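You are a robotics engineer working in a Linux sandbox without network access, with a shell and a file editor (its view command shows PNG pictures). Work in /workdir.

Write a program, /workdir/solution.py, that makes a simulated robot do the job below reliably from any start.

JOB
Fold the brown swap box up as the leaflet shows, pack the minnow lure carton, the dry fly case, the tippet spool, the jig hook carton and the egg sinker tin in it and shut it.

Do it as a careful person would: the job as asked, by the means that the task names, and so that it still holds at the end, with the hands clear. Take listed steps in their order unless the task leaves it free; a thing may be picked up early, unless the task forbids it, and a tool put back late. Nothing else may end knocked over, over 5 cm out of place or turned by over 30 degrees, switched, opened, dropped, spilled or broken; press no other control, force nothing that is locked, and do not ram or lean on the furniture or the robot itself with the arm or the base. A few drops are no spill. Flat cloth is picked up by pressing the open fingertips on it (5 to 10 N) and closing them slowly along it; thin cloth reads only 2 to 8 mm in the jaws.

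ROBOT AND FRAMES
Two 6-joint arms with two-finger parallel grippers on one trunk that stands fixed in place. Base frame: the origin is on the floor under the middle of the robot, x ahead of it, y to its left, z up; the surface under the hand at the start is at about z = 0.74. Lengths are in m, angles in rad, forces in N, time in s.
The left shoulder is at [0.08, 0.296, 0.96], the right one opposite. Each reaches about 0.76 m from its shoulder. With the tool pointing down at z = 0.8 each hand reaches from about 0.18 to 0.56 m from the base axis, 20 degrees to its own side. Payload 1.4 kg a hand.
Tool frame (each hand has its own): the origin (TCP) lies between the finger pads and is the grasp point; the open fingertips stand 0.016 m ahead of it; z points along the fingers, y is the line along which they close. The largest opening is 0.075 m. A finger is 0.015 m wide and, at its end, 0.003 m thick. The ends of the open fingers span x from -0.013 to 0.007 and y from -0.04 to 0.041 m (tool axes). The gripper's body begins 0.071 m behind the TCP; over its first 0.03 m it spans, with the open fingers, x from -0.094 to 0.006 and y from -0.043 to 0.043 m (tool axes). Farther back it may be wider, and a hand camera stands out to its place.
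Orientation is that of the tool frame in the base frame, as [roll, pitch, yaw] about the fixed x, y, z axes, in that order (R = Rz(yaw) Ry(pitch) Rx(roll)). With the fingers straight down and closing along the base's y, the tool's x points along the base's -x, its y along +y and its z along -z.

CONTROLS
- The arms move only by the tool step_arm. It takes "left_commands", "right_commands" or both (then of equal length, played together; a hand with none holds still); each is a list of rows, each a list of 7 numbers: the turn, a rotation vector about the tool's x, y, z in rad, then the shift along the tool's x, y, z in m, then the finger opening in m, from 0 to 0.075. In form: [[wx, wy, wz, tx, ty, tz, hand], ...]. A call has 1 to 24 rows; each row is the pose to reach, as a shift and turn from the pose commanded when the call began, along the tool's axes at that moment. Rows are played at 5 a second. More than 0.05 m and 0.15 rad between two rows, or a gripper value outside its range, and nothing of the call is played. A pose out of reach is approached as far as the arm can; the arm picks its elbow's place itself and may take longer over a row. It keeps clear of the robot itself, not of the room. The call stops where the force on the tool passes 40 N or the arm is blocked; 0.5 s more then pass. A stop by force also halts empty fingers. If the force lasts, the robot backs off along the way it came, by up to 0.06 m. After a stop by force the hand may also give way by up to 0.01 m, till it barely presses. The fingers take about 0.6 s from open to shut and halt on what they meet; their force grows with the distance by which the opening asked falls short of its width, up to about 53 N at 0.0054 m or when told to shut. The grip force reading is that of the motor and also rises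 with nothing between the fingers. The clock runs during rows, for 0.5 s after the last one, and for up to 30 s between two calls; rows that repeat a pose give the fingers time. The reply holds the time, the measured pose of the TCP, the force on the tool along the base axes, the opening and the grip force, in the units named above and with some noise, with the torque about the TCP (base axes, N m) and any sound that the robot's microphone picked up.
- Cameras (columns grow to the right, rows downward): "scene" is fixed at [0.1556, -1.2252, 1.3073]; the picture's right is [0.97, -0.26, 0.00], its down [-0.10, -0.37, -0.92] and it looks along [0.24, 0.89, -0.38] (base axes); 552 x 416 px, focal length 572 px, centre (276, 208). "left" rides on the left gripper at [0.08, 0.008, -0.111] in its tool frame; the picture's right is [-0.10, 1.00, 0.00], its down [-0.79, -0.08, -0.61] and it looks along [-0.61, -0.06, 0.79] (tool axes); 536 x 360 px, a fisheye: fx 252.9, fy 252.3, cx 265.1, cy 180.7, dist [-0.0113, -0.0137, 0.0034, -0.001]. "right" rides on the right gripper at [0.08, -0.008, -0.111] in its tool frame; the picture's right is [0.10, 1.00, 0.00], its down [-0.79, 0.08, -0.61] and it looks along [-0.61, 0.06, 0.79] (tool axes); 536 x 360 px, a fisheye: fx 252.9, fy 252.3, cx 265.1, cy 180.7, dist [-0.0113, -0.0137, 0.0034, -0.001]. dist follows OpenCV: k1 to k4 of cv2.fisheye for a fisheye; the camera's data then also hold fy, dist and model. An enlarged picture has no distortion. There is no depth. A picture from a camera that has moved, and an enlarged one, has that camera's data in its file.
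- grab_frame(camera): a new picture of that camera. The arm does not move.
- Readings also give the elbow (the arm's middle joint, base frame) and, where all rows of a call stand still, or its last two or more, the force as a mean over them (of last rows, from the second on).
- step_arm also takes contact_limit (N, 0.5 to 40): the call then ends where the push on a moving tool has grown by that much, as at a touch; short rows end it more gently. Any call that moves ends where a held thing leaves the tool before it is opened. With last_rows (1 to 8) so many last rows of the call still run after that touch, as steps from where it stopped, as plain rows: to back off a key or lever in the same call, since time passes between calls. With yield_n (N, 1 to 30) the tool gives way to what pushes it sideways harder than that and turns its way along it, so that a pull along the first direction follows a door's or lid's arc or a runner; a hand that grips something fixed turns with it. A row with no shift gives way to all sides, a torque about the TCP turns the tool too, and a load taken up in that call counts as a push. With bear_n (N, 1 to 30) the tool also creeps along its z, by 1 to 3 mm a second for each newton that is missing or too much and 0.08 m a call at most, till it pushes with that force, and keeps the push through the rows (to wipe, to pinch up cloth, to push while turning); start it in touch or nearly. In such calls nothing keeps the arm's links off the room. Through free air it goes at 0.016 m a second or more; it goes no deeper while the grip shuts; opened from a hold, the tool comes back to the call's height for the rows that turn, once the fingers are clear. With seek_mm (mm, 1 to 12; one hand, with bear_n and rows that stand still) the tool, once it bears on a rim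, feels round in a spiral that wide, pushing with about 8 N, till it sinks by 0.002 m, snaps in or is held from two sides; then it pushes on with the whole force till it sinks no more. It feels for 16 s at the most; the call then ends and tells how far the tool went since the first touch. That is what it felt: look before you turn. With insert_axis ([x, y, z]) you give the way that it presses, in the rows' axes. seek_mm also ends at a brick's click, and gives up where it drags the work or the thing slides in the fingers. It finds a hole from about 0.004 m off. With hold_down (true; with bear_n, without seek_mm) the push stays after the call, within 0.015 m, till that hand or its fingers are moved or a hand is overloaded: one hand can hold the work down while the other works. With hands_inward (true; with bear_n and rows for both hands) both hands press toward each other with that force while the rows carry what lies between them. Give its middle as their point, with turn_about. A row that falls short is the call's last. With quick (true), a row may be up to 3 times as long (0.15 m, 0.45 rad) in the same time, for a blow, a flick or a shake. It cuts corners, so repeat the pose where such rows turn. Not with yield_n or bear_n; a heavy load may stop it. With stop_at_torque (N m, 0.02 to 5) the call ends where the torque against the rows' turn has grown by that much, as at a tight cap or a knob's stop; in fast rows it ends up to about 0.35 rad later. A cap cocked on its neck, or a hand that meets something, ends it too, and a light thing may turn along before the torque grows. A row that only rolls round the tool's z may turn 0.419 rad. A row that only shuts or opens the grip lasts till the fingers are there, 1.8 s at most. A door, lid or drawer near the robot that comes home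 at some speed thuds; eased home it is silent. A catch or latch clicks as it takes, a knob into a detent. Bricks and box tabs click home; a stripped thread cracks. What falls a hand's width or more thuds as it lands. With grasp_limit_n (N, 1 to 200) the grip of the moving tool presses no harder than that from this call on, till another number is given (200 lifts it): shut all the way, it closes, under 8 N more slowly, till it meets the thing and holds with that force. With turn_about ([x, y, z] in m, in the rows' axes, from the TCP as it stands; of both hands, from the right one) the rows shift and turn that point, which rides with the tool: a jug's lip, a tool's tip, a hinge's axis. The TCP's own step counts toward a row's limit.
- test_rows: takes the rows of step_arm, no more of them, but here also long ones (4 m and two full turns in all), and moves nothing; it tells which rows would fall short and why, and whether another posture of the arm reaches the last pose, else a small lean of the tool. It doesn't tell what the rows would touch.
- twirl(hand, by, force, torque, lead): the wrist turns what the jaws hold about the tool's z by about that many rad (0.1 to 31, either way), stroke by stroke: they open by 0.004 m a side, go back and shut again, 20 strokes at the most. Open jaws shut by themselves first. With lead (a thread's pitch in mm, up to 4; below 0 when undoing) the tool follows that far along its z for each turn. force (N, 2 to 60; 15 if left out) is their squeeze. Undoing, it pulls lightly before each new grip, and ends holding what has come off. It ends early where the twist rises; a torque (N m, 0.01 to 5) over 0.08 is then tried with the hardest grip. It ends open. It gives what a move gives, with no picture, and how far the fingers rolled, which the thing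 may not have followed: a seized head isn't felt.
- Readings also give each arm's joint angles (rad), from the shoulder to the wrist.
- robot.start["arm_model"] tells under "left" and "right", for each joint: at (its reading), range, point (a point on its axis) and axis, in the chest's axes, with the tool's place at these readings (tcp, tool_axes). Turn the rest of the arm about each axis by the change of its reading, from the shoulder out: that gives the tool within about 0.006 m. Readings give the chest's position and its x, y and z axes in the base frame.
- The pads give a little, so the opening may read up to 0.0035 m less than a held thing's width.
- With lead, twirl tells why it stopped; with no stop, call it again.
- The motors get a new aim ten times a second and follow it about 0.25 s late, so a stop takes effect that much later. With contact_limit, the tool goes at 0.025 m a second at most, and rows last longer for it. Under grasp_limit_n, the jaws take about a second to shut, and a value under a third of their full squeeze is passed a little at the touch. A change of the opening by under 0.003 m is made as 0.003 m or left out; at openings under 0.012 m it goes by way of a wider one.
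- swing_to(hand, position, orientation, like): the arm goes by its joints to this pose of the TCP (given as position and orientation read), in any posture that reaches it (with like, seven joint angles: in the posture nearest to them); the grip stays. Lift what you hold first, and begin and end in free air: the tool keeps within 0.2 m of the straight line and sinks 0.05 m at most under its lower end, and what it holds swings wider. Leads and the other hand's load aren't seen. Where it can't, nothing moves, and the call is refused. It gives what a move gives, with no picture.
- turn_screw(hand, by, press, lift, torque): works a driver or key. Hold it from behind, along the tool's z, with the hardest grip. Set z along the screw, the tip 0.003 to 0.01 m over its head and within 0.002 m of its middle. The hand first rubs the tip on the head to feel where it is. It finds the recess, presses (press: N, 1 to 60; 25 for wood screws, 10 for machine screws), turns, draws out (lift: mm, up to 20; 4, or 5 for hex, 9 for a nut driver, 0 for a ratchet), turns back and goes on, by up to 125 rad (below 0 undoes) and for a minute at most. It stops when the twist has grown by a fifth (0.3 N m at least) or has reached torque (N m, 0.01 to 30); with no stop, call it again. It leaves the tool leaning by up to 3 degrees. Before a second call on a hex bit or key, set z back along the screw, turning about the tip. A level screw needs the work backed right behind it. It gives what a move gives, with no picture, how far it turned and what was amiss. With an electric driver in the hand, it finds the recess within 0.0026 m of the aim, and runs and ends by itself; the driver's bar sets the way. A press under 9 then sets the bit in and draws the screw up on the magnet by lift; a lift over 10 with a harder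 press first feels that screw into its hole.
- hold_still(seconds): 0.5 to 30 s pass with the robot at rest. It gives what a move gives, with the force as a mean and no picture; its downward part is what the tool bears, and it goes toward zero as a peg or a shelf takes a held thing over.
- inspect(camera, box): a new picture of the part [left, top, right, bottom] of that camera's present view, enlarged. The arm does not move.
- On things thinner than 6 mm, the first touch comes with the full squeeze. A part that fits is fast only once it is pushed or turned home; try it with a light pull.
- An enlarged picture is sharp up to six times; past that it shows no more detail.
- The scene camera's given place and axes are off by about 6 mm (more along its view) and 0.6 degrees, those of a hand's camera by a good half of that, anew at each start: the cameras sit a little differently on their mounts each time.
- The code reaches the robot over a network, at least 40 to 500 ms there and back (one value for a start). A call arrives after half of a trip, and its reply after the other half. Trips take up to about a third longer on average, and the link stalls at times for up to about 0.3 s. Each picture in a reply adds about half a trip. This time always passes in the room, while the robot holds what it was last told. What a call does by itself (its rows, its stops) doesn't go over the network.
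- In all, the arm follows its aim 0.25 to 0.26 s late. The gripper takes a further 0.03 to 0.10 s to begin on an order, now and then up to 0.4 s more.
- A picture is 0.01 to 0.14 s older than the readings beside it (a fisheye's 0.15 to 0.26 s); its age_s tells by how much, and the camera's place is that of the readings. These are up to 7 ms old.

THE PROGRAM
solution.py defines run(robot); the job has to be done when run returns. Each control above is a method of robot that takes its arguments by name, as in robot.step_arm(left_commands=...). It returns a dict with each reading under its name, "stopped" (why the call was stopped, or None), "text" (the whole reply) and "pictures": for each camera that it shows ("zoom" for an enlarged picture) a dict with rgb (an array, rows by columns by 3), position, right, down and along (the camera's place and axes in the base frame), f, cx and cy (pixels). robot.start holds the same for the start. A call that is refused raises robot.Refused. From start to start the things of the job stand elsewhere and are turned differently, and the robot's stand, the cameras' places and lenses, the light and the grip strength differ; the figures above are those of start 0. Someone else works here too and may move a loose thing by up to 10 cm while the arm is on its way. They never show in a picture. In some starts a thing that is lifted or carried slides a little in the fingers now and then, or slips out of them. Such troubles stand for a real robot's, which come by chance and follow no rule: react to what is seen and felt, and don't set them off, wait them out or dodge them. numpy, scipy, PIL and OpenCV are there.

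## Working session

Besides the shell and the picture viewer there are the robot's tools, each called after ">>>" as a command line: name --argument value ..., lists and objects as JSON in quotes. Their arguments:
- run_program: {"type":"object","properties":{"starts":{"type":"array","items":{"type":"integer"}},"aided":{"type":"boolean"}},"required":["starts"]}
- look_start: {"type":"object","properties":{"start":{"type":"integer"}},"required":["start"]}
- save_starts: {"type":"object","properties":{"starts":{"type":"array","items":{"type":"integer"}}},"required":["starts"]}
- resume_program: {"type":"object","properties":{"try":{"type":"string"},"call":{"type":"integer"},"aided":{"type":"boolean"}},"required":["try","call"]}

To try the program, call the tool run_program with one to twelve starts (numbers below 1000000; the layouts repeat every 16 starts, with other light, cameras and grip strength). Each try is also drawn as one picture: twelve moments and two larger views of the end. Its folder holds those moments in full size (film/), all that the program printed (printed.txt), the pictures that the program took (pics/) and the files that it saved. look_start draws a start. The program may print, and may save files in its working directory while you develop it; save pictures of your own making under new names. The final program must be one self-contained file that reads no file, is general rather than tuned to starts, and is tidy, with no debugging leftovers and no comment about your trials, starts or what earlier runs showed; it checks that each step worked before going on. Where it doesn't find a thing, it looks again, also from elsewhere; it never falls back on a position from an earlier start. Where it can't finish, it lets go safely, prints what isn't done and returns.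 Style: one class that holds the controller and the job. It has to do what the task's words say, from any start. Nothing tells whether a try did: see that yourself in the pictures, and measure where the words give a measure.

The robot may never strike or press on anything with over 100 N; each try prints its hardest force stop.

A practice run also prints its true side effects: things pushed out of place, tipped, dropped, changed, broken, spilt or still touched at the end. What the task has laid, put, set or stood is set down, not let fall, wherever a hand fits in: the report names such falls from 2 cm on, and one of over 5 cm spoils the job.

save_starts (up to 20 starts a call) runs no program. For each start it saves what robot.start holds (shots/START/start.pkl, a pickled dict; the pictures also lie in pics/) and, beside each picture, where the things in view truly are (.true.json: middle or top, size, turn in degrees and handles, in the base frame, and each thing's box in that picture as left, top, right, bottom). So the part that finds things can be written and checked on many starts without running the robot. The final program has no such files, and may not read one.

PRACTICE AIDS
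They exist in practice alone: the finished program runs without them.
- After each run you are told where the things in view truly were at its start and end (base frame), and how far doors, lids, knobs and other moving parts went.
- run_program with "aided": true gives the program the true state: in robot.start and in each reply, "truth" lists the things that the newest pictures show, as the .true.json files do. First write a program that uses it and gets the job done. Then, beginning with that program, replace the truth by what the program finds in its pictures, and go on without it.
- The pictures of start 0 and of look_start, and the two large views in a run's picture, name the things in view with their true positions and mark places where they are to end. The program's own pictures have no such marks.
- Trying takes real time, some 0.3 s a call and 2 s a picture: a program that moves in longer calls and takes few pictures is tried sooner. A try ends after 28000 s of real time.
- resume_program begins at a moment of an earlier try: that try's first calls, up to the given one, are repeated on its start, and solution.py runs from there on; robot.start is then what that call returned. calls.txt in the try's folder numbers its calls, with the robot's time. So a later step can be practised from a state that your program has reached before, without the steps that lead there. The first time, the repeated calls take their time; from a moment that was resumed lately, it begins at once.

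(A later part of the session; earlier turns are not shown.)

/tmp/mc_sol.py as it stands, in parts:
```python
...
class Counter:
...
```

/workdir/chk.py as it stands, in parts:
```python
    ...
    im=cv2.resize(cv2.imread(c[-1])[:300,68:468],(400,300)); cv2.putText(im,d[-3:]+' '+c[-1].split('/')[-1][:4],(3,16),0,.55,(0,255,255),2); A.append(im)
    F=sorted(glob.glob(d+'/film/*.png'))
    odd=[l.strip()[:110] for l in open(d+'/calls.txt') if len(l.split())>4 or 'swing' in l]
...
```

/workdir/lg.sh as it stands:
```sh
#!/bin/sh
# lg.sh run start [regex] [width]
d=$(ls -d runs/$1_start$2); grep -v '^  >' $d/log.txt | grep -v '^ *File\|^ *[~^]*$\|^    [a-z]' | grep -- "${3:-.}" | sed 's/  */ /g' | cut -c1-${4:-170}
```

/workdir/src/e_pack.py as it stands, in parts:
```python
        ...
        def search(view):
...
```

View /workdir/runs/069_start222/film.png

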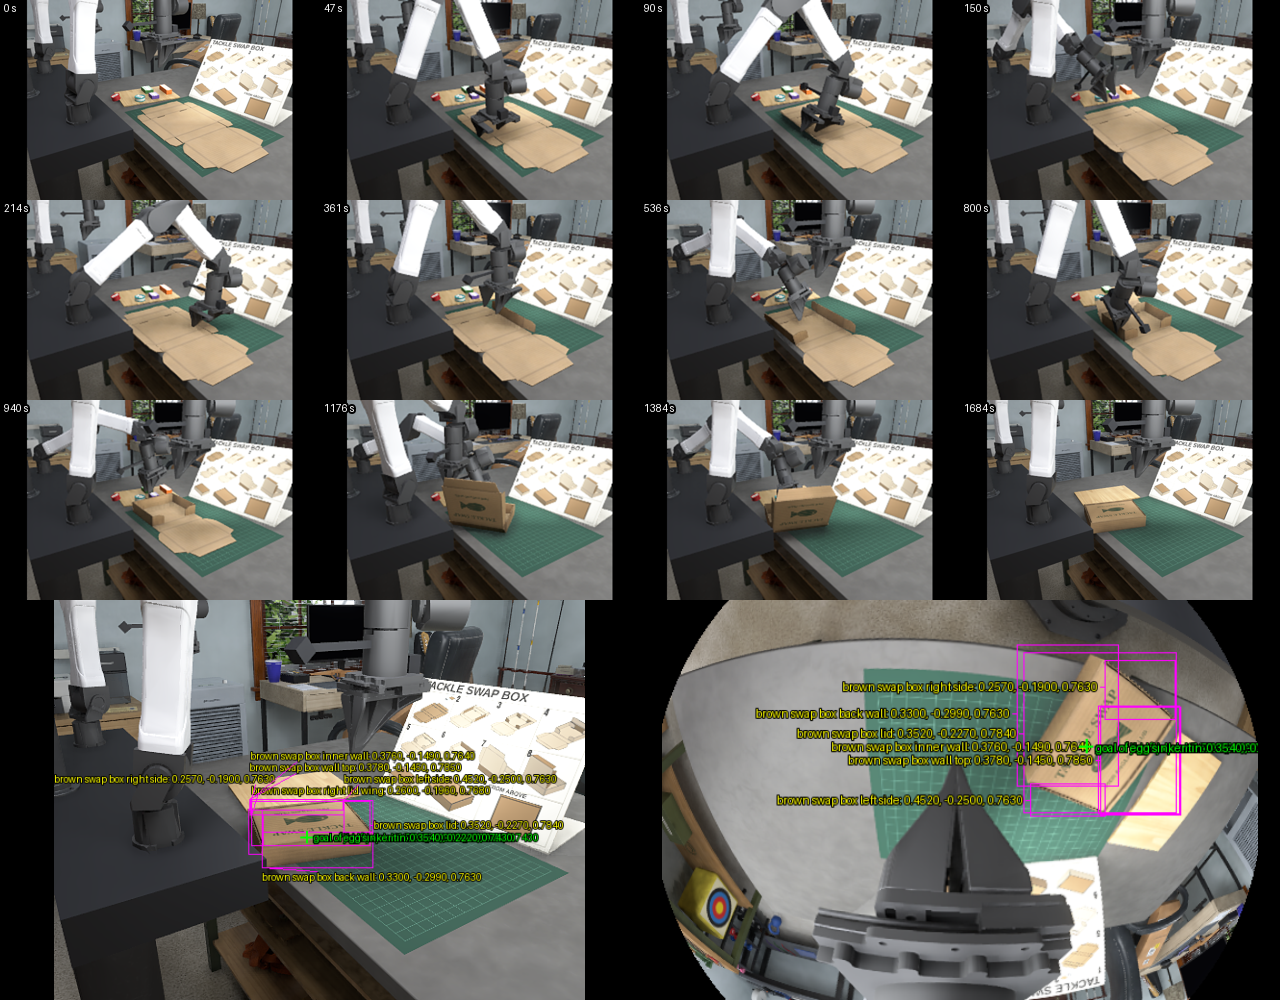

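View /workdir/v/packed_069.jpg

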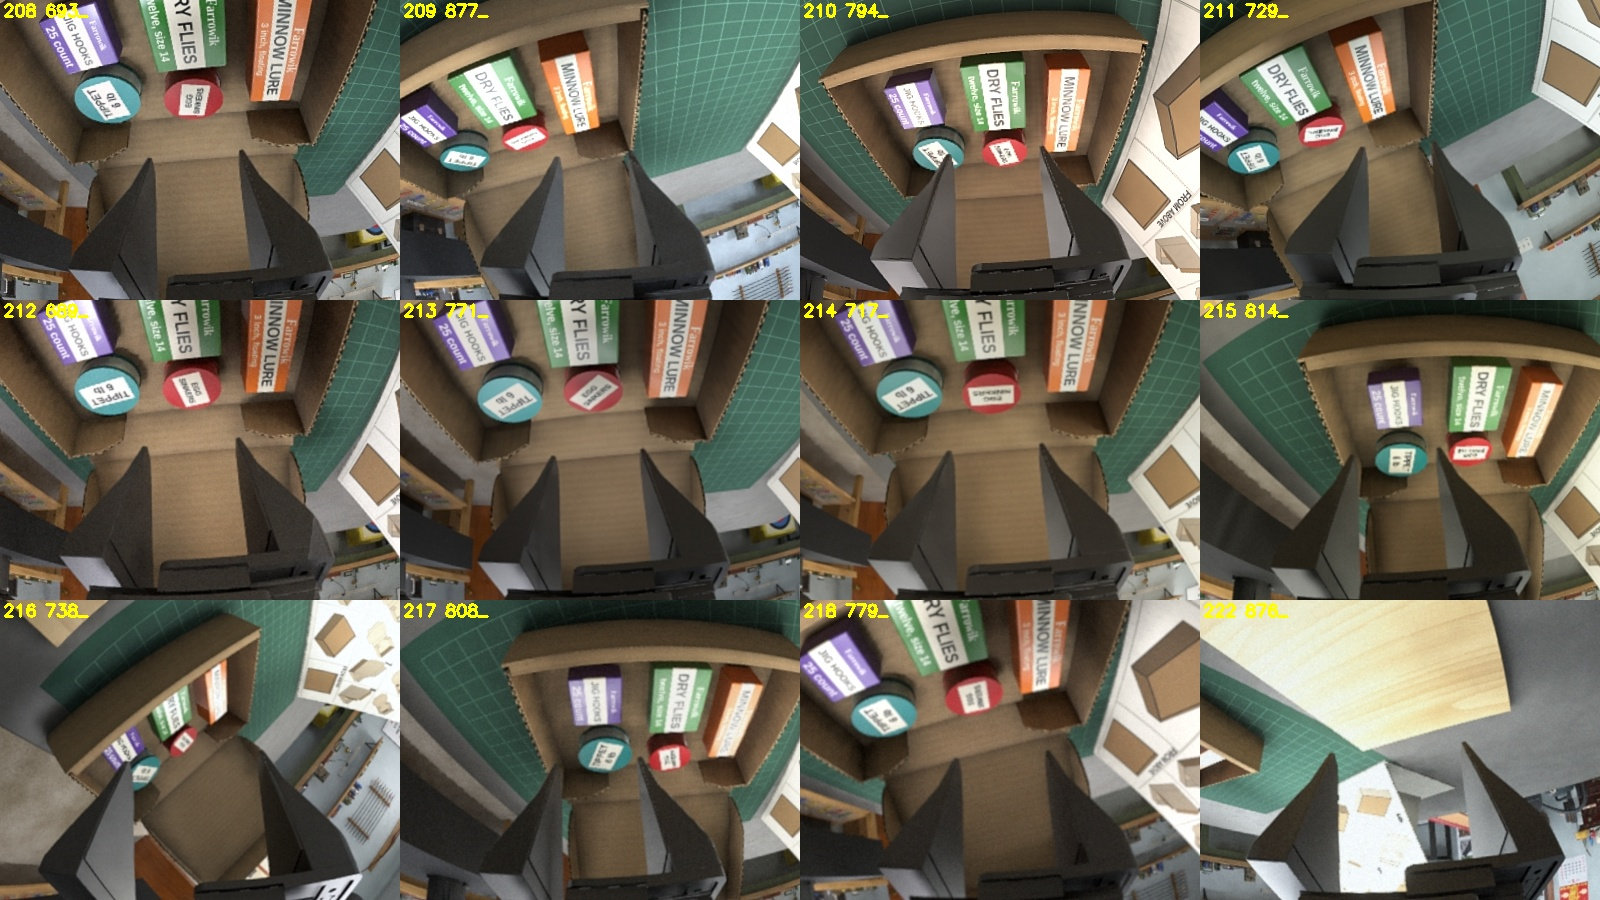

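```bash
cd /workdir && python3 - <<'EOF'
import glob,cv2,numpy as np,re
A=[]
for d in sorted(glob.glob('runs/069_start*')):
    f=sorted(glob.glob(d+'/film/*.png'))[-1]
    im=cv2.imread(f); h,w=im.shape[:2]
    im=cv2.resize(im[int(h*.2):int(h*.8),int(w*.25):int(w*.85)],(400,300)); cv2.putText(im,d[-3:],(3,16),0,.55,(0,255,255),2); A.append(im)
cv2.imwrite('v/end_069.jpg',np.vstack([np.hstack(A[i:i+4]) for i in range(0,12,4)]))
EOF
sed -n 640,675p runs/069_start209/calls.txt | tr '\n' ';'; ls runs/069_start209/pics | grep png | awk -F_ '$1>670 && $1<740' | tr '\n' ' '
```

```text
640 1243.3 s grab_frame;641 1245.2 s step_arm;642 1246.1 s step_arm;643 1246.2 s grab_frame;644 1247.5 s step_arm;645 1248.3 s step_arm;646 1249.2 s step_arm;647 1250.1 s step_arm;648 1251.0 s step_arm;649 1251.8 s step_arm;650 1253.7 s step_arm;651 1254.8 s step_arm;652 1255.6 s step_arm;653 1258.3 s step_arm;654 1260.1 s step_arm;655 1260.9 s swing_to;656 1261.8 s swing_to;657 1263.1 s step_arm;658 1264.4 s step_arm;659 1265.2 s step_arm;660 1265.4 s grab_frame;661 1267.5 s step_arm;662 1268.4 s step_arm;663 1268.5 s grab_frame;664 1270.4 s step_arm;665 1271.3 s step_arm;666 1271.5 s grab_frame;667 1272.7 s step_arm;668 1273.8 s step_arm;669 1275.6 s step_arm;670 1276.5 s step_arm;671 1277.4 s step_arm;672 1278.2 s step_arm;673 1279.1 s step_arm;674 1280.0 s step_arm;675 1281.0 s step_arm;672_right.png 680_zoom.png 682_left.png 684_left.png 688_left.png 691_left.png 692_zoom.png 695_left.png 698_left.png 701_left.png 718_left.png 721_left.png 724_left.png 737_zoom.png 
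```

View /workdir/v/end_069.jpg

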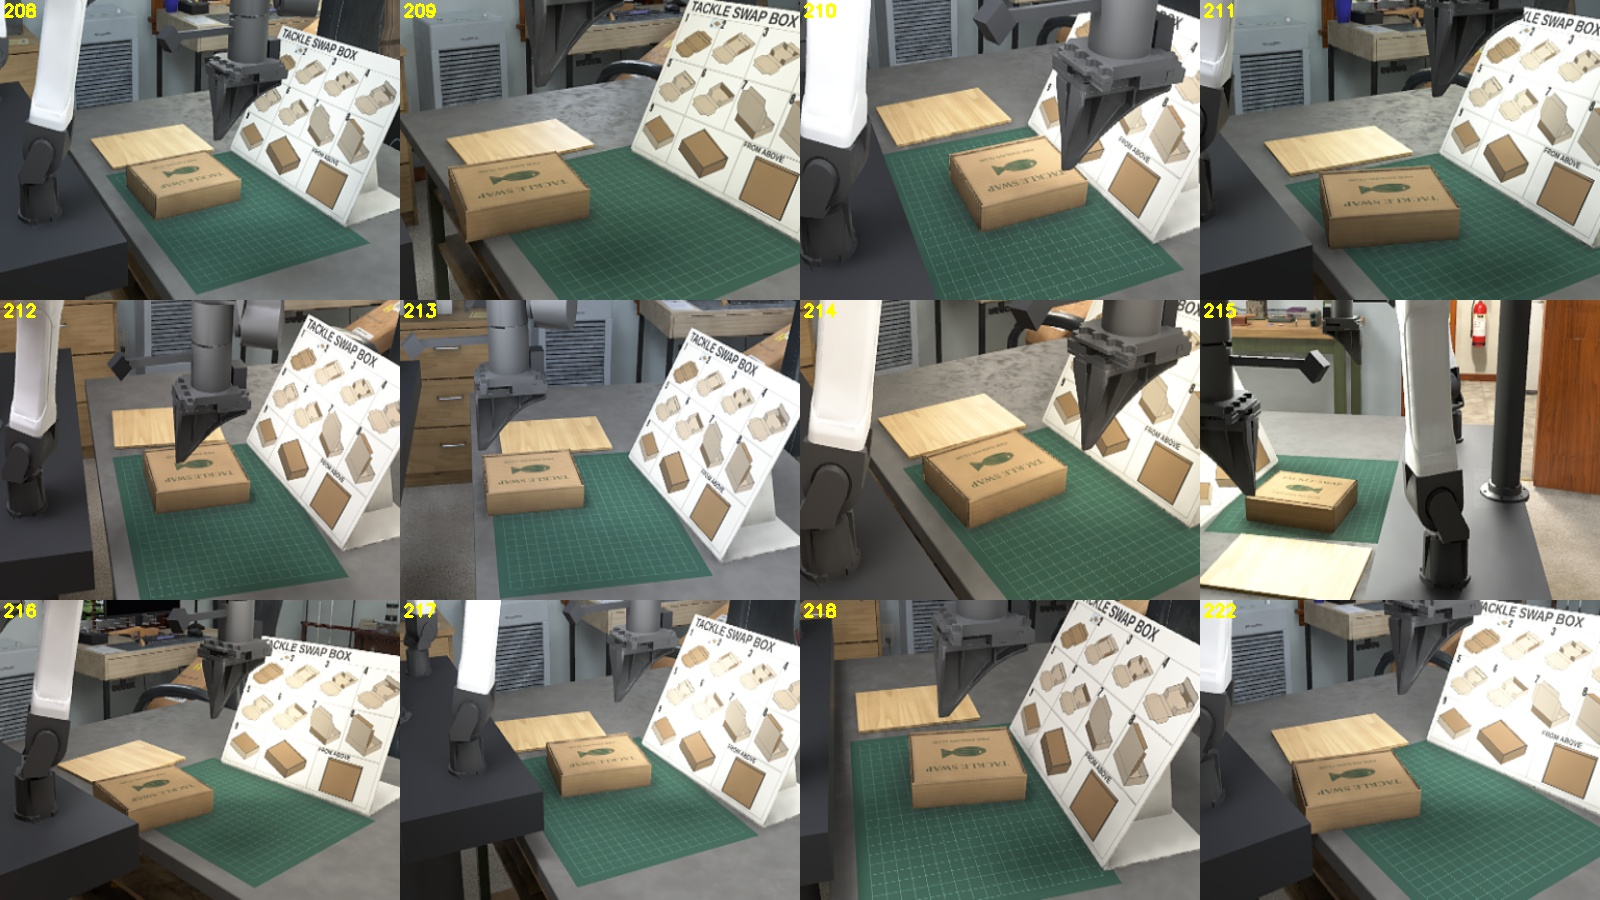

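```bash
cd /workdir && python3 - <<'EOF'
import glob,cv2,numpy as np,re
def pics(d,a,b):
    P=sorted(glob.glob(d+'/pics/*_left.png'),key=lambda p:int(re.search(r'/(\d+)_\w+\.png',p).group(1)))
    return [p for p in P if a<=int(re.search(r'/(\d+)_\w+\.png',p).group(1))<=b]
L=pics('runs/069_start222',835,880)[:12]+pics('runs/069_start209',700,725)
A=[]
for p in L:
    im=cv2.resize(cv2.imread(p),(400,269)); cv2.putText(im,p.split('start')[1].replace('/pics/',' '),(3,16),0,.55,(0,255,255),2); A.append(im)
while len(A)%4: A.append(A[0]*0)
cv2.imwrite('v/c_069.jpg',np.vstack([np.hstack(A[i:i+4]) for i in range(0,len(A),4)]))
EOF
cat ls.sh; for s in 190 206 151 145; do echo "== $s"; sh ls.sh 068 $s | cut -c1-170 | head -14; done
```

```text
#!/bin/sh
# ls.sh run start : short log (troubles only)
sh lg.sh $1 $2 . 200 | grep "MARK\|TROUBLE\|GAVE\|STOP\|TEXT\|Error\|span\|sync .* False\|arrange -\|fit .* -0.0[0-9]*[5-9]\|look [0-9]* 0\.[0-6]" | sed 's/stopped in row/r/; s/; the command.*//; s/ real.*//' | cut -c1-${3:-130} | awk '/^MARK/{printf "%s %s | ", $2, $3; m=1; next} {if(m)print ""; m=0; print} END{print ""}'
== 190
find 1 | fold_sides 247 | fold_ears 376 | 
 remark arrange -0.006 [ 0.373 -0.206 -10. ]
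# 439 STOP r 1 (left hand): the held thing left the tool
# 440 STOP stopped (left hand): the held thing left the tool
# 440 TEXT ['stopped (left hand): the held thing left the tool
 remark sync left False
# 443 STOP r 3 (left hand): the held thing left the tool
# 451 TEXT ['heard: click, click']
fold_front 469 | fold_back 540 | fold_wings 605 | 
 remark arrange -0.011 [ 0.36 -0.213 -20. ]
 remark arrange -0.006 [ 0.36 -0.213 -20. ]
# 792 STOP r 4 (left hand): the held thing left the tool
# 812 STOP r 1 (left hand): the held thing left the tool
pack 845 | shut 897 | 
== 206
find 1 | fold_sides 254 | fold_ears 373 | 
 remark arrange -0.003 [ 0.385 -0.205 -10. ]
# 446 STOP r 1 (left hand): the held thing left the tool
# 450 STOP r 3 (left hand): the held thing left the tool
# 454 STOP r 3 (left hand): the held thing left the tool
# 461 TEXT ['heard: click, click']
fold_front 480 | fold_back 554 | fold_wings 628 | 
 remark arrange -0.012 [ 0.36 -0.212 -20. ]
 remark arrange -0.007 [ 0.36 -0.212 -20. ]
 remark fit left -0.005
pack 828 | shut 887 | 
== 151
find 1 | fold_sides 240 | fold_ears 369 | 
# 416 STOP r 1 (left hand): the held thing left the tool
# 420 STOP r 3 (left hand): the held thing left the tool
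# 429 TEXT ['heard: click, click']
fold_front 447 | fold_back 504 | fold_wings 577 | 
 remark arrange -0.006 [ 0.385 -0.163 -10. ]
 remark arrange -0.003 [ 0.385 -0.163 -10. ]
pack 736 | shut 793 | 
== 145
find 1 | fold_sides 290 | fold_ears 390 | 
# 470 STOP r 1 (left hand): the held thing left the tool
# 474 STOP r 3 (left hand): the held thing left the tool
# 481 TEXT ['heard: click, click']
fold_front 500 | fold_back 559 | fold_wings 624 | 
 remark arrange -0.005 [ 0.385 -0.177 -10. ]
pack 810 | shut 872 | 
```

View /workdir/v/c_069.jpg

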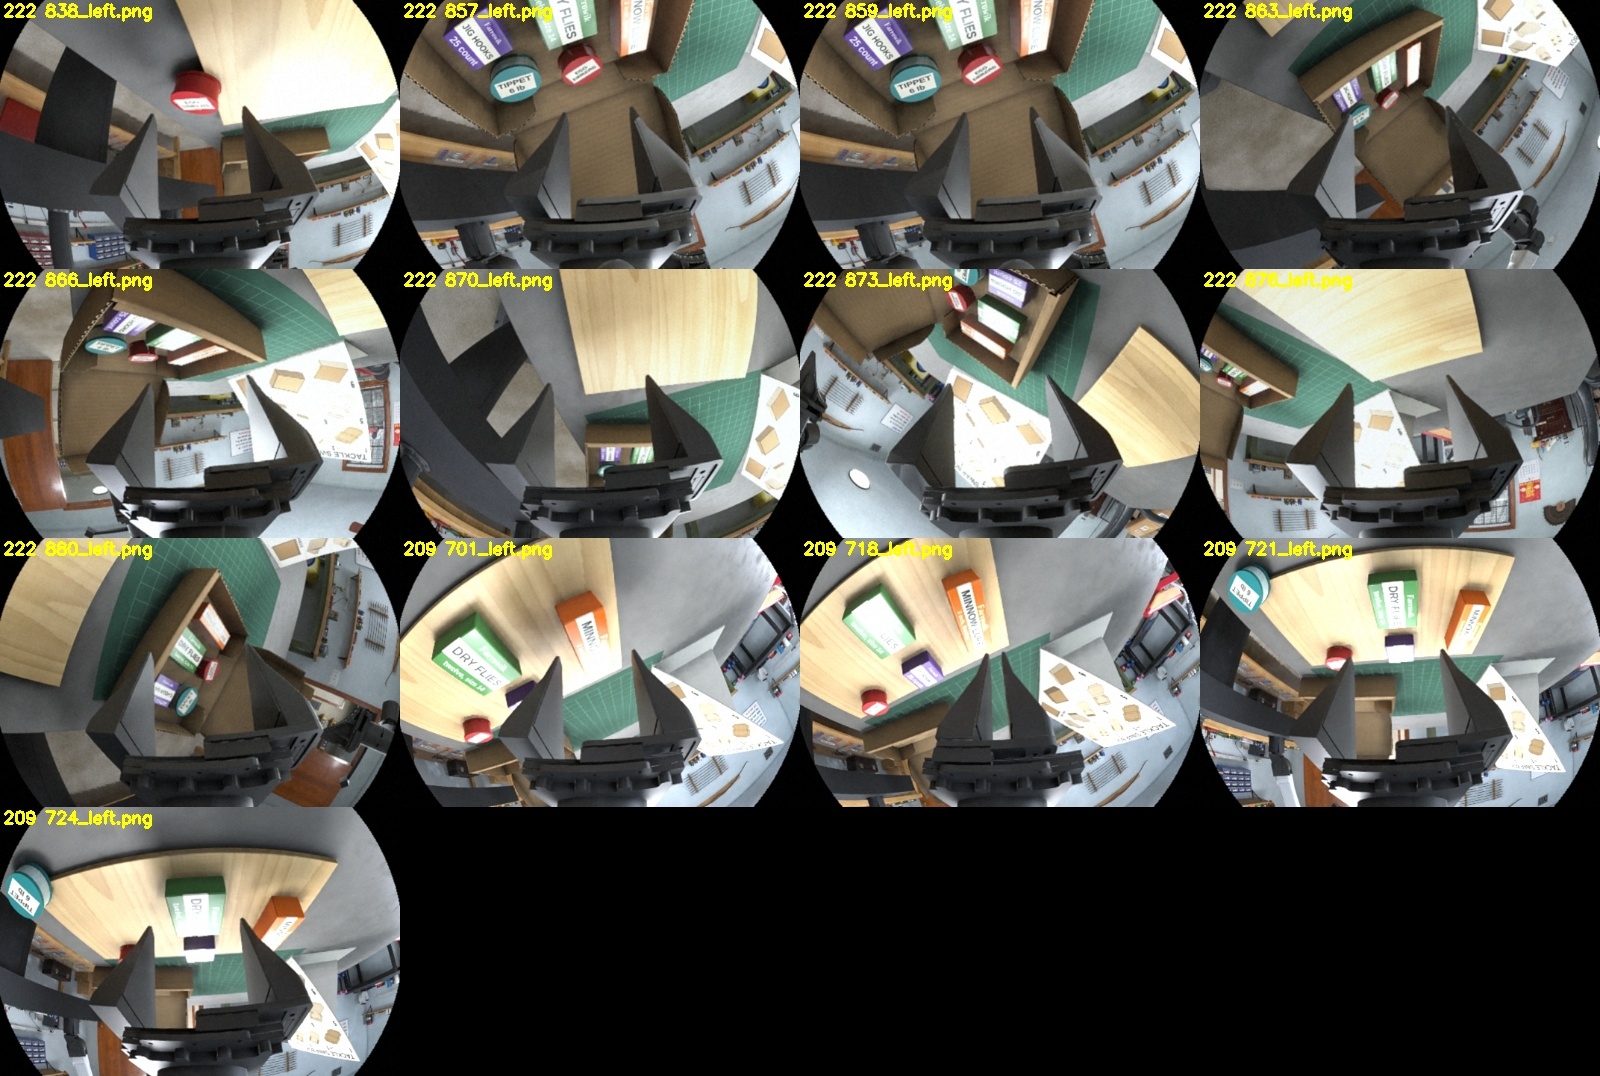

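```bash
cd /workdir && python3 - <<'EOF'
import ast,collections,re
s=open('solution.py').read(); t=ast.parse(s)
names=collections.Counter(n.id for n in ast.walk(t) if isinstance(n,ast.Name) and isinstance(n.ctx,ast.Load))
attrs=collections.Counter(n.attr for n in ast.walk(t) if isinstance(n,ast.Attribute) and isinstance(n.ctx,ast.Load))
for n in ast.walk(t):
    if isinstance(n,ast.FunctionDef):
        if not names[n.name] and not attrs[n.name]: print('unused def',n.name)
        st={m.id for m in ast.walk(n) if isinstance(m,ast.Name) and isinstance(m.ctx,ast.Store)}|{a.arg for a in n.args.args}
        ld={m.id for m in ast.walk(n) if isinstance(m,ast.Name) and isinstance(m.ctx,ast.Load)}
        u=st-ld-{'_','self'}
        if u: print('unused in',n.name,n.lineno,u)
for n in t.body:
    if isinstance(n,ast.Assign):
        for m in ast.walk(n):
            if isinstance(m,ast.Name) and isinstance(m.ctx,ast.Store) and not names[m.id]: print('unused const',m.id)
for n in ast.walk(t):
    if isinstance(n,ast.Attribute) and isinstance(n.ctx,ast.Store) and not attrs[n.attr]: print('attr never read',n.attr,n.lineno)
print([l for l in s.split('\n') if re.search(r'truth|debug|trial|aided|earlier run|start \d|TODO|pickle|imwrite',l,re.I)])
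EOF
sed -n 1,75p solution.py
```

```text
unused def run
unused def __init__
unused in look_again 2222 {'hand'}
[]
"""Fold a flat mailer blank into a box, pack five goods into it and shut it."""
import contextlib
import itertools
import math
from types import SimpleNamespace

import cv2
import numpy as np
from scipy import ndimage
from scipy.sparse.csgraph import dijkstra
from scipy.spatial import cKDTree
from scipy.spatial.transform import Rotation

HANDS = ("left", "right")
OTHER = {"left": "right", "right": "left"}
JOINTS = [0, 1, 3, 4, 5, 6]
TABLE = 0.74
CARD = 0.003
BOARD = 0.008
HEADROOM = 0.04
TIP = 0.016
OPEN = 0.075
ELBOW = 0.46
LEAD = 0.22
CARRY = 0.078
YAWS = (0, -10, 10, -20, 20, -30, 30)
GENTLE = 8
AJAR = 68
DOWN = np.diag([-1.0, 1.0, -1.0])
UP = np.array([0.0, 0.0, 1.0])
STIFFNESS = np.array([80.0, 80.0, 80.0, 10.0, 10.0, 10.0])


def vec(*v):
    return np.array(v, float)


PARK = {"left": vec(0.3, 0.4, 0.98), "right": vec(0.3, -0.45, 0.98)}
PLATFORM = np.array([[-0.3, -0.425, 0.79], [0.165, 0.425, 0.862]])
EASEL = vec(0.84, 0, -0.54)
BOARD_MIDDLE = vec(0, 0.315, 0)
FINGER_BALLS = 14
AGREEING = 0.58


def unit(v):
    return v / (np.linalg.norm(v, axis=-1, keepdims=True) + 1e-12)


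def rot(v):
    return cv2.Rodrigues(np.asarray(v, float))[0]


def unrot(R):
    return Rotation.from_matrix(R).as_rotvec()


def rx(deg):
    return rot((math.radians(deg), 0, 0))


def ry(deg):
    return rot((0, math.radians(deg), 0))


def rz(deg):
    return rot((0, 0, math.radians(deg)))


def sin(deg):
    return math.sin(math.radians(deg))


def cos(deg):
    return math.cos(math.radians(deg))
```

>>> run_program --starts '[480011,480012,480013,480015,731211,731212,731213,731214,731215,905601,905607,905610]'

```text
start 480011: the program ran to its end; ended at 1559 s after 712 calls; force stops 0; side effects: none; picture: runs/070_start480011/film.png
truly, at the start (base frame, m): brown swap box middle [0.4, -0.19, 0.741], turned -180.0 degrees; minnow lure carton middle [0.505, 0.13, 0.76], turned -90.0 degrees; brown swap box inside top [0.4, -0.192, 0.743], turned -180.0 degrees; dry fly case middle [0.42, 0.17, 0.757], turned -90.0 degrees; tippet spool middle [0.506, 0.03, 0.756], turned -71.0 degrees; jig hook carton middle [0.42, 0.078, 0.757], turned -90.0 degrees; egg sinker tin middle [0.351, 0.072, 0.758], turned -84.0 degrees; swap goods board middle [0.4, 0.13, 0.744], turned -90.0 degrees; brown swap box right front ear middle [0.277, -0.085, 0.741], turned to -0.0 degrees (shut 90.0, open 0.0); brown swap box right side middle [0.277, -0.19, 0.741], turned to 0.0 degrees (shut 90.0, open 0.0); brown swap box front wall middle [0.4, -0.087, 0.741], turned to -0.0 degrees (shut 90.0, open 0.0); brown swap box wall top middle [0.4, -0.062, 0.741], turned to -0.0 degrees (shut 90.0, open 0.0); brown swap box inner wall middle [0.4, -0.038, 0.741], turned to 0.0 degrees (shut 90.0, open 0.0); brown swap box right back ear middle [0.277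, -0.293, 0.741], turned to 0.0 degrees (shut 90.0, open 0.0); brown swap box back wall middle [0.4, -0.294, 0.741], turned to -0.0 degrees (shut 90.0, open 0.0); brown swap box left front ear middle [0.523, -0.085, 0.741], turned to -0.0 degrees (shut 90.0, open 0.0)
truly, at the end (base frame, m): brown swap box middle [0.391, -0.178, 0.741], turned 171.0 degrees; brown swap box inside top [0.391, -0.18, 0.743], turned 171.0 degrees; brown swap box back wall middle [0.378, -0.26, 0.763], turned to 87.0 degrees (shut 90.0, open 0.0); brown swap box right back ear middle [0.302, -0.244, 0.763], turned to 89.3 degrees (shut 90.0, open 0.0); brown swap box lid middle [0.39, -0.186, 0.784], turned to 93.0 degrees (shut 90.0, open 0.0); brown swap box right lid wing middle [0.294, -0.167, 0.768], turned to 87.5 degrees (shut 90.0, open 0.0); brown swap box right side middle [0.291, -0.162, 0.763], turned to 89.9 degrees (shut 90.0, open 0.0); swap goods board middle [0.4, 0.13, 0.744], turned -90.0 degrees; brown swap box left side middle [0.491, -0.194, 0.763], turned to 89.1 degrees (shut 90.0, open 0.0); brown swap box wall top middle [0.403, -0.101, 0.785], turned to 81.8 degrees (shut 90.0, open 0.0); brown swap box lid flap middle [0.402, -0.109, 0.767], turned to 86.4 degrees (shut 90.0, open 0.0); brown swap box inner wall middle [0.403, -0.105, 0.764], turned to 97.2 degrees (shut 90.0, open 0.0); brown swap box right front ear middle [0.33, -0.089, 0.763], turned to 89.5 degrees (shut 90.0, open 0.0); brown swap box front wall middle [0.404, -0.098, 0.763], turned to 89.4 degrees (shut 90.0, open 0.0)
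truly, parts that move: brown swap box right front ear turns from 90 (shut) to 0 (open) degrees: -0 at the start, -13.1 to 156.5 on the way, 89.5 at the end; brown swap box right side turns from 90 (shut) to 0 (open) degrees: 0 at the start, 0 to 140.6 on the way, 89.9 at the end; brown swap box front wall turns from 90 (shut) to 0 (open) degrees: -0 at the start, -0.8 to 90.9 on the way, 89.4 at the end; brown swap box wall top turns from 90 (shut) to 0 (open) degrees: -0 at the start, -0 to 97.5 on the way, 81.8 at the end; brown swap box inner wall turns from 90 (shut) to 0 (open) degrees: 0 at the start, 0 to 106.3 on the way, 97.2 at the end; brown swap box right back ear turns from 90 (shut) to 0 (open) degrees: 0 at the start, -13 to 151.3 on the way, 89.3 at the end; brown swap box back wall turns from 90 (shut) to 0 (open) degrees: -0 at the start, -0.1 to 90.6 on the way, 87 at the end; brown swap box left front ear turns from 90 (shut) to 0 (open) degrees: -0 at the start, -25.5 to 157.4 on the way, 89.5 at the end
The box is folded, packed and shut.

start 480012: the program ran to its end; ended at 1475 s after 814 calls; force stops 0; side effects: none; picture: runs/070_start480012/film.png
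truly, at the start (base frame, m): brown swap box middle [0.5, -0.24, 0.741], turned -180.0 degrees; minnow lure carton middle [0.605, 0.08, 0.76], turned -90.0 degrees; brown swap box inside top [0.5, -0.242, 0.743], turned -180.0 degrees; dry fly case middle [0.52, 0.12, 0.757], turned -90.0 degrees; tippet spool middle [0.418, 0.174, 0.757], turned -19.0 degrees; jig hook carton middle [0.52, 0.028, 0.757], turned -90.0 degrees; egg sinker tin middle [0.435, 0.091, 0.758], turned -160.0 degrees; brown swap box right front ear middle [0.377, -0.135, 0.741], turned to -0.0 degrees (shut 90.0, open 0.0); brown swap box right side middle [0.377, -0.24, 0.741], turned to 0.0 degrees (shut 90.0, open 0.0); brown swap box front wall middle [0.5, -0.137, 0.741], turned to -0.0 degrees (shut 90.0, open 0.0); brown swap box wall top middle [0.5, -0.112, 0.741], turned to -0.0 degrees (shut 90.0, open 0.0); brown swap box inner wall middle [0.5, -0.088, 0.741], turned to 0.0 degrees (shut 90.0, open 0.0); brown swap box right back ear middle [0.377, -0.343, 0.741], turned to 0.0 degrees (shut 90.0, open 0.0); brown swap box back wall middle [0.5, -0.344, 0.741], turned to -0.0 degrees (shut 90.0, open 0.0); brown swap box left front ear middle [0.623, -0.135, 0.741], turned to -0.0 degrees (shut 90.0, open 0.0); brown swap box left side middle [0.623, -0.24, 0.741], turned to 0.0 degrees (shut 90.0, open 0.0)
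truly, at the end (base frame, m): brown swap box middle [0.39, -0.173, 0.741], turned 171.0 degrees; brown swap box inside top [0.39, -0.175, 0.743], turned 171.0 degrees; brown swap box back wall middle [0.378, -0.255, 0.763], turned to 87.0 degrees (shut 90.0, open 0.0); brown swap box right back ear middle [0.302, -0.239, 0.763], turned to 89.3 degrees (shut 90.0, open 0.0); brown swap box lid middle [0.389, -0.18, 0.784], turned to 93.0 degrees (shut 90.0, open 0.0); brown swap box right lid wing middle [0.293, -0.163, 0.768], turned to 87.6 degrees (shut 90.0, open 0.0); brown swap box right side middle [0.29, -0.158, 0.763], turned to 89.4 degrees (shut 90.0, open 0.0); brown swap box left side middle [0.491, -0.188, 0.763], turned to 89.1 degrees (shut 90.0, open 0.0); brown swap box wall top middle [0.402, -0.095, 0.785], turned to 81.6 degrees (shut 90.0, open 0.0); brown swap box lid flap middle [0.401, -0.104, 0.767], turned to 86.5 degrees (shut 90.0, open 0.0); brown swap box inner wall middle [0.401, -0.099, 0.764], turned to 97.3 degrees (shut 90.0, open 0.0); brown swap box right front ear middle [0.328, -0.084, 0.763], turned to 89.5 degrees (shut 90.0, open 0.0); brown swap box front wall middle [0.402, -0.092, 0.763], turned to 89.4 degrees (shut 90.0, open 0.0)
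truly, parts that move: brown swap box right front ear turns from 90 (shut) to 0 (open) degrees: -0 at the start, -14.6 to 157.6 on the way, 89.5 at the end; brown swap box right side turns from 90 (shut) to 0 (open) degrees: 0 at the start, 0 to 141.3 on the way, 89.4 at the end; brown swap box front wall turns from 90 (shut) to 0 (open) degrees: -0 at the start, -0.9 to 90.9 on the way, 89.4 at the end; brown swap box wall top turns from 90 (shut) to 0 (open) degrees: -0 at the start, -0 to 96.8 on the way, 81.6 at the end; brown swap box inner wall turns from 90 (shut) to 0 (open) degrees: 0 at the start, 0 to 106.4 on the way, 97.3 at the end; brown swap box right back ear turns from 90 (shut) to 0 (open) degrees: 0 at the start, -14.6 to 150.1 on the way, 89.3 at the end; brown swap box back wall turns from 90 (shut) to 0 (open) degrees: -0 at the start, -0 to 90.6 on the way, 87 at the end; brown swap box left front ear turns from 90 (shut) to 0 (open) degrees: -0 at the start, -27.9 to 154.3 on the way, 89.5 at the end
The box is folded, packed and shut.

start 480013: the program ran to its end; ended at 1464 s after 721 calls; force stops 0; side effects: none; picture: runs/070_start480013/film.png
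truly, at the start (base frame, m): brown swap box middle [0.45, -0.14, 0.741], turned -180.0 degrees; minnow lure carton middle [0.564, 0.178, 0.76], turned -90.0 degrees; brown swap box inside top [0.45, -0.142, 0.743], turned -180.0 degrees; dry fly case middle [0.479, 0.217, 0.757], turned -90.0 degrees; tippet spool middle [0.342, 0.274, 0.756], turned -146.0 degrees; jig hook carton middle [0.48, 0.125, 0.757], turned -90.0 degrees; egg sinker tin middle [0.314, 0.184, 0.757], turned -112.0 degrees; brown swap box right front ear middle [0.327, -0.035, 0.741], turned to -0.0 degrees (shut 90.0, open 0.0); brown swap box right side middle [0.327, -0.14, 0.741], turned to 0.0 degrees (shut 90.0, open 0.0); swap goods board middle [0.459, 0.177, 0.744], turned -90.0 degrees; brown swap box front wall middle [0.45, -0.037, 0.741], turned to -0.0 degrees (shut 90.0, open 0.0); brown swap box wall top middle [0.45, -0.012, 0.741], turned to -0.0 degrees (shut 90.0, open 0.0); brown swap box right back ear middle [0.327, -0.243, 0.741], turned to 0.0 degrees (shut 90.0, open 0.0); brown swap box inner wall middle [0.45, 0.012, 0.741], turned to 0.0 degrees (shut 90.0, open 0.0); brown swap box back wall middle [0.45, -0.244, 0.741], turned to -0.0 degrees (shut 90.0, open 0.0); brown swap box right lid wing middle [0.337, -0.344, 0.741], turned to 0.0 degrees (shut 90.0, open 0.0)
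truly, at the end (base frame, m): brown swap box middle [0.406, -0.133, 0.741], turned 171.0 degrees; brown swap box inside top [0.406, -0.134, 0.743], turned 171.0 degrees; brown swap box right back ear middle [0.318, -0.198, 0.763], turned to 89.4 degrees (shut 90.0, open 0.0); brown swap box back wall middle [0.394, -0.214, 0.763], turned to 87.1 degrees (shut 90.0, open 0.0); swap goods board middle [0.46, 0.177, 0.744], turned -90.0 degrees; brown swap box lid middle [0.405, -0.14, 0.784], turned to 93.5 degrees (shut 90.0, open 0.0); brown swap box right lid wing middle [0.309, -0.122, 0.767], turned to 87.6 degrees (shut 90.0, open 0.0); brown swap box right side middle [0.306, -0.117, 0.763], turned to 90.1 degrees (shut 90.0, open 0.0); brown swap box left side middle [0.507, -0.148, 0.763], turned to 89.2 degrees (shut 90.0, open 0.0)
truly, parts that move: brown swap box right front ear turns from 90 (shut) to 0 (open) degrees: -0 at the start, -8.2 to 157.4 on the way, 89.6 at the end; brown swap box right side turns from 90 (shut) to 0 (open) degrees: 0 at the start, 0 to 138.3 on the way, 90.1 at the end; brown swap box front wall turns from 90 (shut) to 0 (open) degrees: -0 at the start, -0.7 to 91.1 on the way, 89.4 at the end; brown swap box wall top turns from 90 (shut) to 0 (open) degrees: -0 at the start, -0 to 97.3 on the way, 82.9 at the end; brown swap box right back ear turns from 90 (shut) to 0 (open) degrees: 0 at the start, -8.1 to 152.7 on the way, 89.4 at the end; brown swap box inner wall turns from 90 (shut) to 0 (open) degrees: 0 at the start, 0 to 106.7 on the way, 96.1 at the end; brown swap box back wall turns from 90 (shut) to 0 (open) degrees: -0 at the start, -0 to 90.6 on the way, 87.1 at the end; brown swap box right lid wing turns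 from 90 (shut) to 0 (open) degrees: 0 at the start, 0 to 146.9 on the way, 87.6 at the end
The box is folded, packed and shut.

start 480015: the program ran to its end; ended at 1313 s after 688 calls; force stops 0; side effects: none; picture: runs/070_start480015/film.png
truly, at the start (base frame, m): brown swap box middle [0.4, -0.09, 0.741], turned -180.0 degrees; minnow lure carton middle [0.505, 0.23, 0.76], turned -90.0 degrees; brown swap box inside top [0.4, -0.092, 0.743], turned -180.0 degrees; dry fly case middle [0.42, 0.27, 0.757], turned -90.0 degrees; tippet spool middle [0.49, 0.136, 0.757], turned 102.0 degrees; jig hook carton middle [0.42, 0.178, 0.757], turned -90.0 degrees; egg sinker tin middle [0.339, 0.27, 0.758], turned 23.0 degrees; brown swap box right front ear middle [0.277, 0.015, 0.741], turned to -0.0 degrees (shut 90.0, open 0.0); brown swap box right side middle [0.277, -0.09, 0.741], turned to 0.0 degrees (shut 90.0, open 0.0); swap goods board middle [0.4, 0.23, 0.744], turned -90.0 degrees; brown swap box front wall middle [0.4, 0.013, 0.741], turned to -0.0 degrees (shut 90.0, open 0.0); brown swap box wall top middle [0.4, 0.038, 0.741], turned to -0.0 degrees (shut 90.0, open 0.0); brown swap box inner wall middle [0.4, 0.062, 0.741], turned to 0.0 degrees (shut 90.0, open 0.0); brown swap box right back ear middle [0.277, -0.193, 0.741], turned to 0.0 degrees (shut 90.0, open 0.0); brown swap box back wall middle [0.4, -0.194, 0.741], turned to -0.0 degrees (shut 90.0, open 0.0); brown swap box left front ear middle [0.523, 0.015, 0.741], turned to -0.0 degrees (shut 90.0, open 0.0)
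truly, at the end (base frame, m): brown swap box middle [0.417, -0.093, 0.741], turned -179.0 degrees; brown swap box inside top [0.417, -0.095, 0.743], turned -179.0 degrees; swap goods board middle [0.4, 0.23, 0.744], turned -90.0 degrees; brown swap box right back ear middle [0.342, -0.173, 0.763], turned to 89.4 degrees (shut 90.0, open 0.0); brown swap box back wall middle [0.419, -0.176, 0.763], turned to 87.0 degrees (shut 90.0, open 0.0); brown swap box right lid wing middle [0.32, -0.1, 0.768], turned to 87.6 degrees (shut 90.0, open 0.0); brown swap box lid middle [0.418, -0.1, 0.785], turned to 92.9 degrees (shut 90.0, open 0.0); brown swap box right side middle [0.316, -0.095, 0.763], turned to 90.2 degrees (shut 90.0, open 0.0)
truly, parts that move: brown swap box right front ear turns from 90 (shut) to 0 (open) degrees: -0 at the start, -9.5 to 155.7 on the way, 89.6 at the end; brown swap box right side turns from 90 (shut) to 0 (open) degrees: 0 at the start, 0 to 138.9 on the way, 90.2 at the end; brown swap box front wall turns from 90 (shut) to 0 (open) degrees: -0 at the start, -0.3 to 90.9 on the way, 89.4 at the end; brown swap box wall top turns from 90 (shut) to 0 (open) degrees: -0 at the start, -0 to 97.6 on the way, 83.1 at the end; brown swap box inner wall turns from 90 (shut) to 0 (open) degrees: 0 at the start, 0 to 108.6 on the way, 95.9 at the end; brown swap box right back ear turns from 90 (shut) to 0 (open) degrees: 0 at the start, -9.4 to 149.3 on the way, 89.4 at the end; brown swap box back wall turns from 90 (shut) to 0 (open) degrees: -0 at the start, -0.1 to 90.6 on the way, 87 at the end; brown swap box left front ear turns from 90 (shut) to 0 (open) degrees: -0 at the start, -25.7 to 153.2 on the way, 89.5 at the end
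The box is folded, packed and shut.

start 731211: the program ran to its end; ended at 1765 s after 965 calls; force stops 0; side effects: swap tippet was dropped, not set down; picture: runs/070_start731211/film.png
truly, at the start (base frame, m): brown swap box middle [0.4, -0.19, 0.741], turned -180.0 degrees; minnow lure carton middle [0.505, 0.13, 0.76], turned -90.0 degrees; brown swap box inside top [0.4, -0.192, 0.743], turned -180.0 degrees; dry fly case middle [0.42, 0.17, 0.757], turned -90.0 degrees; tippet spool middle [0.506, 0.03, 0.756], turned -71.0 degrees; jig hook carton middle [0.42, 0.078, 0.757], turned -90.0 degrees; egg sinker tin middle [0.351, 0.072, 0.758], turned -84.0 degrees; brown swap box right front ear middle [0.277, -0.085, 0.741], turned to -0.0 degrees (shut 90.0, open 0.0); brown swap box right side middle [0.277, -0.19, 0.741], turned to 0.0 degrees (shut 90.0, open 0.0); brown swap box front wall middle [0.4, -0.087, 0.741], turned to -0.0 degrees (shut 90.0, open 0.0); brown swap box wall top middle [0.4, -0.062, 0.741], turned to -0.0 degrees (shut 90.0, open 0.0); brown swap box inner wall middle [0.4, -0.038, 0.741], turned to 0.0 degrees (shut 90.0, open 0.0); brown swap box right back ear middle [0.277, -0.293, 0.741], turned to 0.0 degrees (shut 90.0, open 0.0); brown swap box back wall middle [0.4, -0.294, 0.741], turned to -0.0 degrees (shut 90.0, open 0.0); brown swap box left front ear middle [0.523, -0.085, 0.741], turned to -0.0 degrees (shut 90.0, open 0.0); brown swap box left side middle [0.523, -0.19, 0.741], turned to 0.0 degrees (shut 90.0, open 0.0)
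truly, at the end (base frame, m): brown swap box middle [0.396, -0.175, 0.741], turned 170.0 degrees; minnow lure carton middle [0.458, -0.18, 0.755], turned -99.0 degrees; brown swap box inside top [0.396, -0.177, 0.743], turned 170.0 degrees; dry fly case middle [0.41, -0.156, 0.752], turned -99.0 degrees; tippet spool middle [0.448, -0.041, 0.749], turned -79.0 degrees; jig hook carton middle [0.346, -0.138, 0.752], turned -103.0 degrees; egg sinker tin middle [0.397, -0.217, 0.753], turned -84.0 degrees; brown swap box lid flap middle [0.364, -0.354, 0.915], turned to 64.8 degrees (shut 90.0, open 0.0); brown swap box lid middle [0.369, -0.327, 0.834], turned to 22.6 degrees (shut 90.0, open 0.0); brown swap box right lid wing middle [0.275, -0.297, 0.845], turned to 87.7 degrees (shut 90.0, open 0.0); brown swap box left lid wing middle [0.467, -0.331, 0.845], turned to 87.8 degrees (shut 90.0, open 0.0); brown swap box back wall middle [0.379, -0.273, 0.755], turned to 37.7 degrees (shut 90.0, open 0.0); brown swap box right back ear middle [0.306, -0.239, 0.763], turned to 90.4 degrees (shut 90.0, open 0.0); brown swap box left back ear middle [0.459, -0.266, 0.763], turned to 89.1 degrees (shut 90.0, open 0.0); brown swap box right side middle [0.296, -0.158, 0.763], turned to 89.6 degrees (shut 90.0, open 0.0); swap goods board middle [0.4, 0.13, 0.744], turned -90.0 degrees
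truly, parts that move: brown swap box right front ear turns from 90 (shut) to 0 (open) degrees: -0 at the start, -12.9 to 155.2 on the way, 89.5 at the end; brown swap box right side turns from 90 (shut) to 0 (open) degrees: 0 at the start, 0 to 140.5 on the way, 89.6 at the end; brown swap box front wall turns from 90 (shut) to 0 (open) degrees: -0 at the start, -0.6 to 90.9 on the way, 89.4 at the end; brown swap box wall top turns from 90 (shut) to 0 (open) degrees: -0 at the start, -0 to 96.7 on the way, 79.5 at the end; brown swap box inner wall turns from 90 (shut) to 0 (open) degrees: 0 at the start, 0 to 106 on the way, 99.3 at the end; brown swap box right back ear turns from 90 (shut) to 0 (open) degrees: 0 at the start, -12.9 to 151.4 on the way, 90.4 at the end; brown swap box back wall turns from 90 (shut) to 0 (open) degrees: -0 at the start, -0.1 to 90.6 on the way, 37.7 at the end; brown swap box left front ear turns from 90 (shut) to 0 (open) degrees: -0 at the start, -24.6 to 156.8 on the way, 89.5 at the end
Stopped because the tippet spool is not in sight. Not done: pack the goods; shut the box.

start 731212: the program ran to its end; ended at 1442 s after 793 calls; force stops 1, the hardest at 41 N; side effects: none; picture: runs/070_start731212/film.png
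truly, at the start (base frame, m): brown swap box middle [0.5, -0.24, 0.741], turned -180.0 degrees; minnow lure carton middle [0.605, 0.08, 0.76], turned -90.0 degrees; brown swap box inside top [0.5, -0.242, 0.743], turned -180.0 degrees; dry fly case middle [0.52, 0.12, 0.757], turned -90.0 degrees; tippet spool middle [0.418, 0.174, 0.757], turned -19.0 degrees; jig hook carton middle [0.52, 0.028, 0.757], turned -90.0 degrees; egg sinker tin middle [0.435, 0.091, 0.758], turned -160.0 degrees; brown swap box right front ear middle [0.377, -0.135, 0.741], turned to -0.0 degrees (shut 90.0, open 0.0); brown swap box right side middle [0.377, -0.24, 0.741], turned to 0.0 degrees (shut 90.0, open 0.0); brown swap box front wall middle [0.5, -0.137, 0.741], turned to -0.0 degrees (shut 90.0, open 0.0); brown swap box wall top middle [0.5, -0.112, 0.741], turned to -0.0 degrees (shut 90.0, open 0.0); brown swap box inner wall middle [0.5, -0.088, 0.741], turned to 0.0 degrees (shut 90.0, open 0.0); brown swap box right back ear middle [0.377, -0.343, 0.741], turned to 0.0 degrees (shut 90.0, open 0.0); brown swap box back wall middle [0.5, -0.344, 0.741], turned to -0.0 degrees (shut 90.0, open 0.0); swap goods board middle [0.5, 0.08, 0.744], turned -90.0 degrees; brown swap box right lid wing middle [0.387, -0.444, 0.741], turned to 0.0 degrees (shut 90.0, open 0.0)
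truly, at the end (base frame, m): brown swap box middle [0.384, -0.176, 0.741], turned 172.0 degrees; brown swap box inside top [0.384, -0.177, 0.743], turned 172.0 degrees; brown swap box back wall middle [0.372, -0.258, 0.763], turned to 87.0 degrees (shut 90.0, open 0.0); brown swap box right back ear middle [0.296, -0.242, 0.763], turned to 89.3 degrees (shut 90.0, open 0.0); brown swap box lid middle [0.383, -0.183, 0.785], turned to 92.9 degrees (shut 90.0, open 0.0); brown swap box right lid wing middle [0.287, -0.166, 0.768], turned to 87.5 degrees (shut 90.0, open 0.0); brown swap box right side middle [0.284, -0.161, 0.763], turned to 89.4 degrees (shut 90.0, open 0.0); brown swap box left side middle [0.485, -0.19, 0.763], turned to 89.1 degrees (shut 90.0, open 0.0); brown swap box wall top middle [0.395, -0.098, 0.785], turned to 80.9 degrees (shut 90.0, open 0.0); brown swap box lid flap middle [0.394, -0.106, 0.768], turned to 86.5 degrees (shut 90.0, open 0.0); brown swap box inner wall middle [0.395, -0.102, 0.764], turned to 98.0 degrees (shut 90.0, open 0.0); brown swap box right front ear middle [0.322, -0.087, 0.763], turned to 89.5 degrees (shut 90.0, open 0.0); brown swap box front wall middle [0.396, -0.095, 0.763], turned to 89.4 degrees (shut 90.0, open 0.0)
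truly, parts that move: brown swap box right front ear turns from 90 (shut) to 0 (open) degrees: -0 at the start, -13.6 to 158.3 on the way, 89.5 at the end; brown swap box right side turns from 90 (shut) to 0 (open) degrees: 0 at the start, 0 to 140.8 on the way, 89.4 at the end; brown swap box front wall turns from 90 (shut) to 0 (open) degrees: -0 at the start, -0.7 to 91 on the way, 89.4 at the end; brown swap box wall top turns from 90 (shut) to 0 (open) degrees: -0 at the start, -0 to 97.1 on the way, 80.9 at the end; brown swap box inner wall turns from 90 (shut) to 0 (open) degrees: 0 at the start, 0 to 106.7 on the way, 98 at the end; brown swap box right back ear turns from 90 (shut) to 0 (open) degrees: 0 at the start, -13.6 to 150.8 on the way, 89.3 at the end; brown swap box back wall turns from 90 (shut) to 0 (open) degrees: -0 at the start, -0.1 to 90.6 on the way, 87 at the end; brown swap box right lid wing turns from 90 (shut) to 0 (open) degrees: 0 at the start, 0 to 148 on the way, 87.5 at the end
The box is folded, packed and shut.

start 731213: the program ran to its end; ended at 1626 s after 722 calls; force stops 0; side effects: none; picture: runs/070_start731213/film.png
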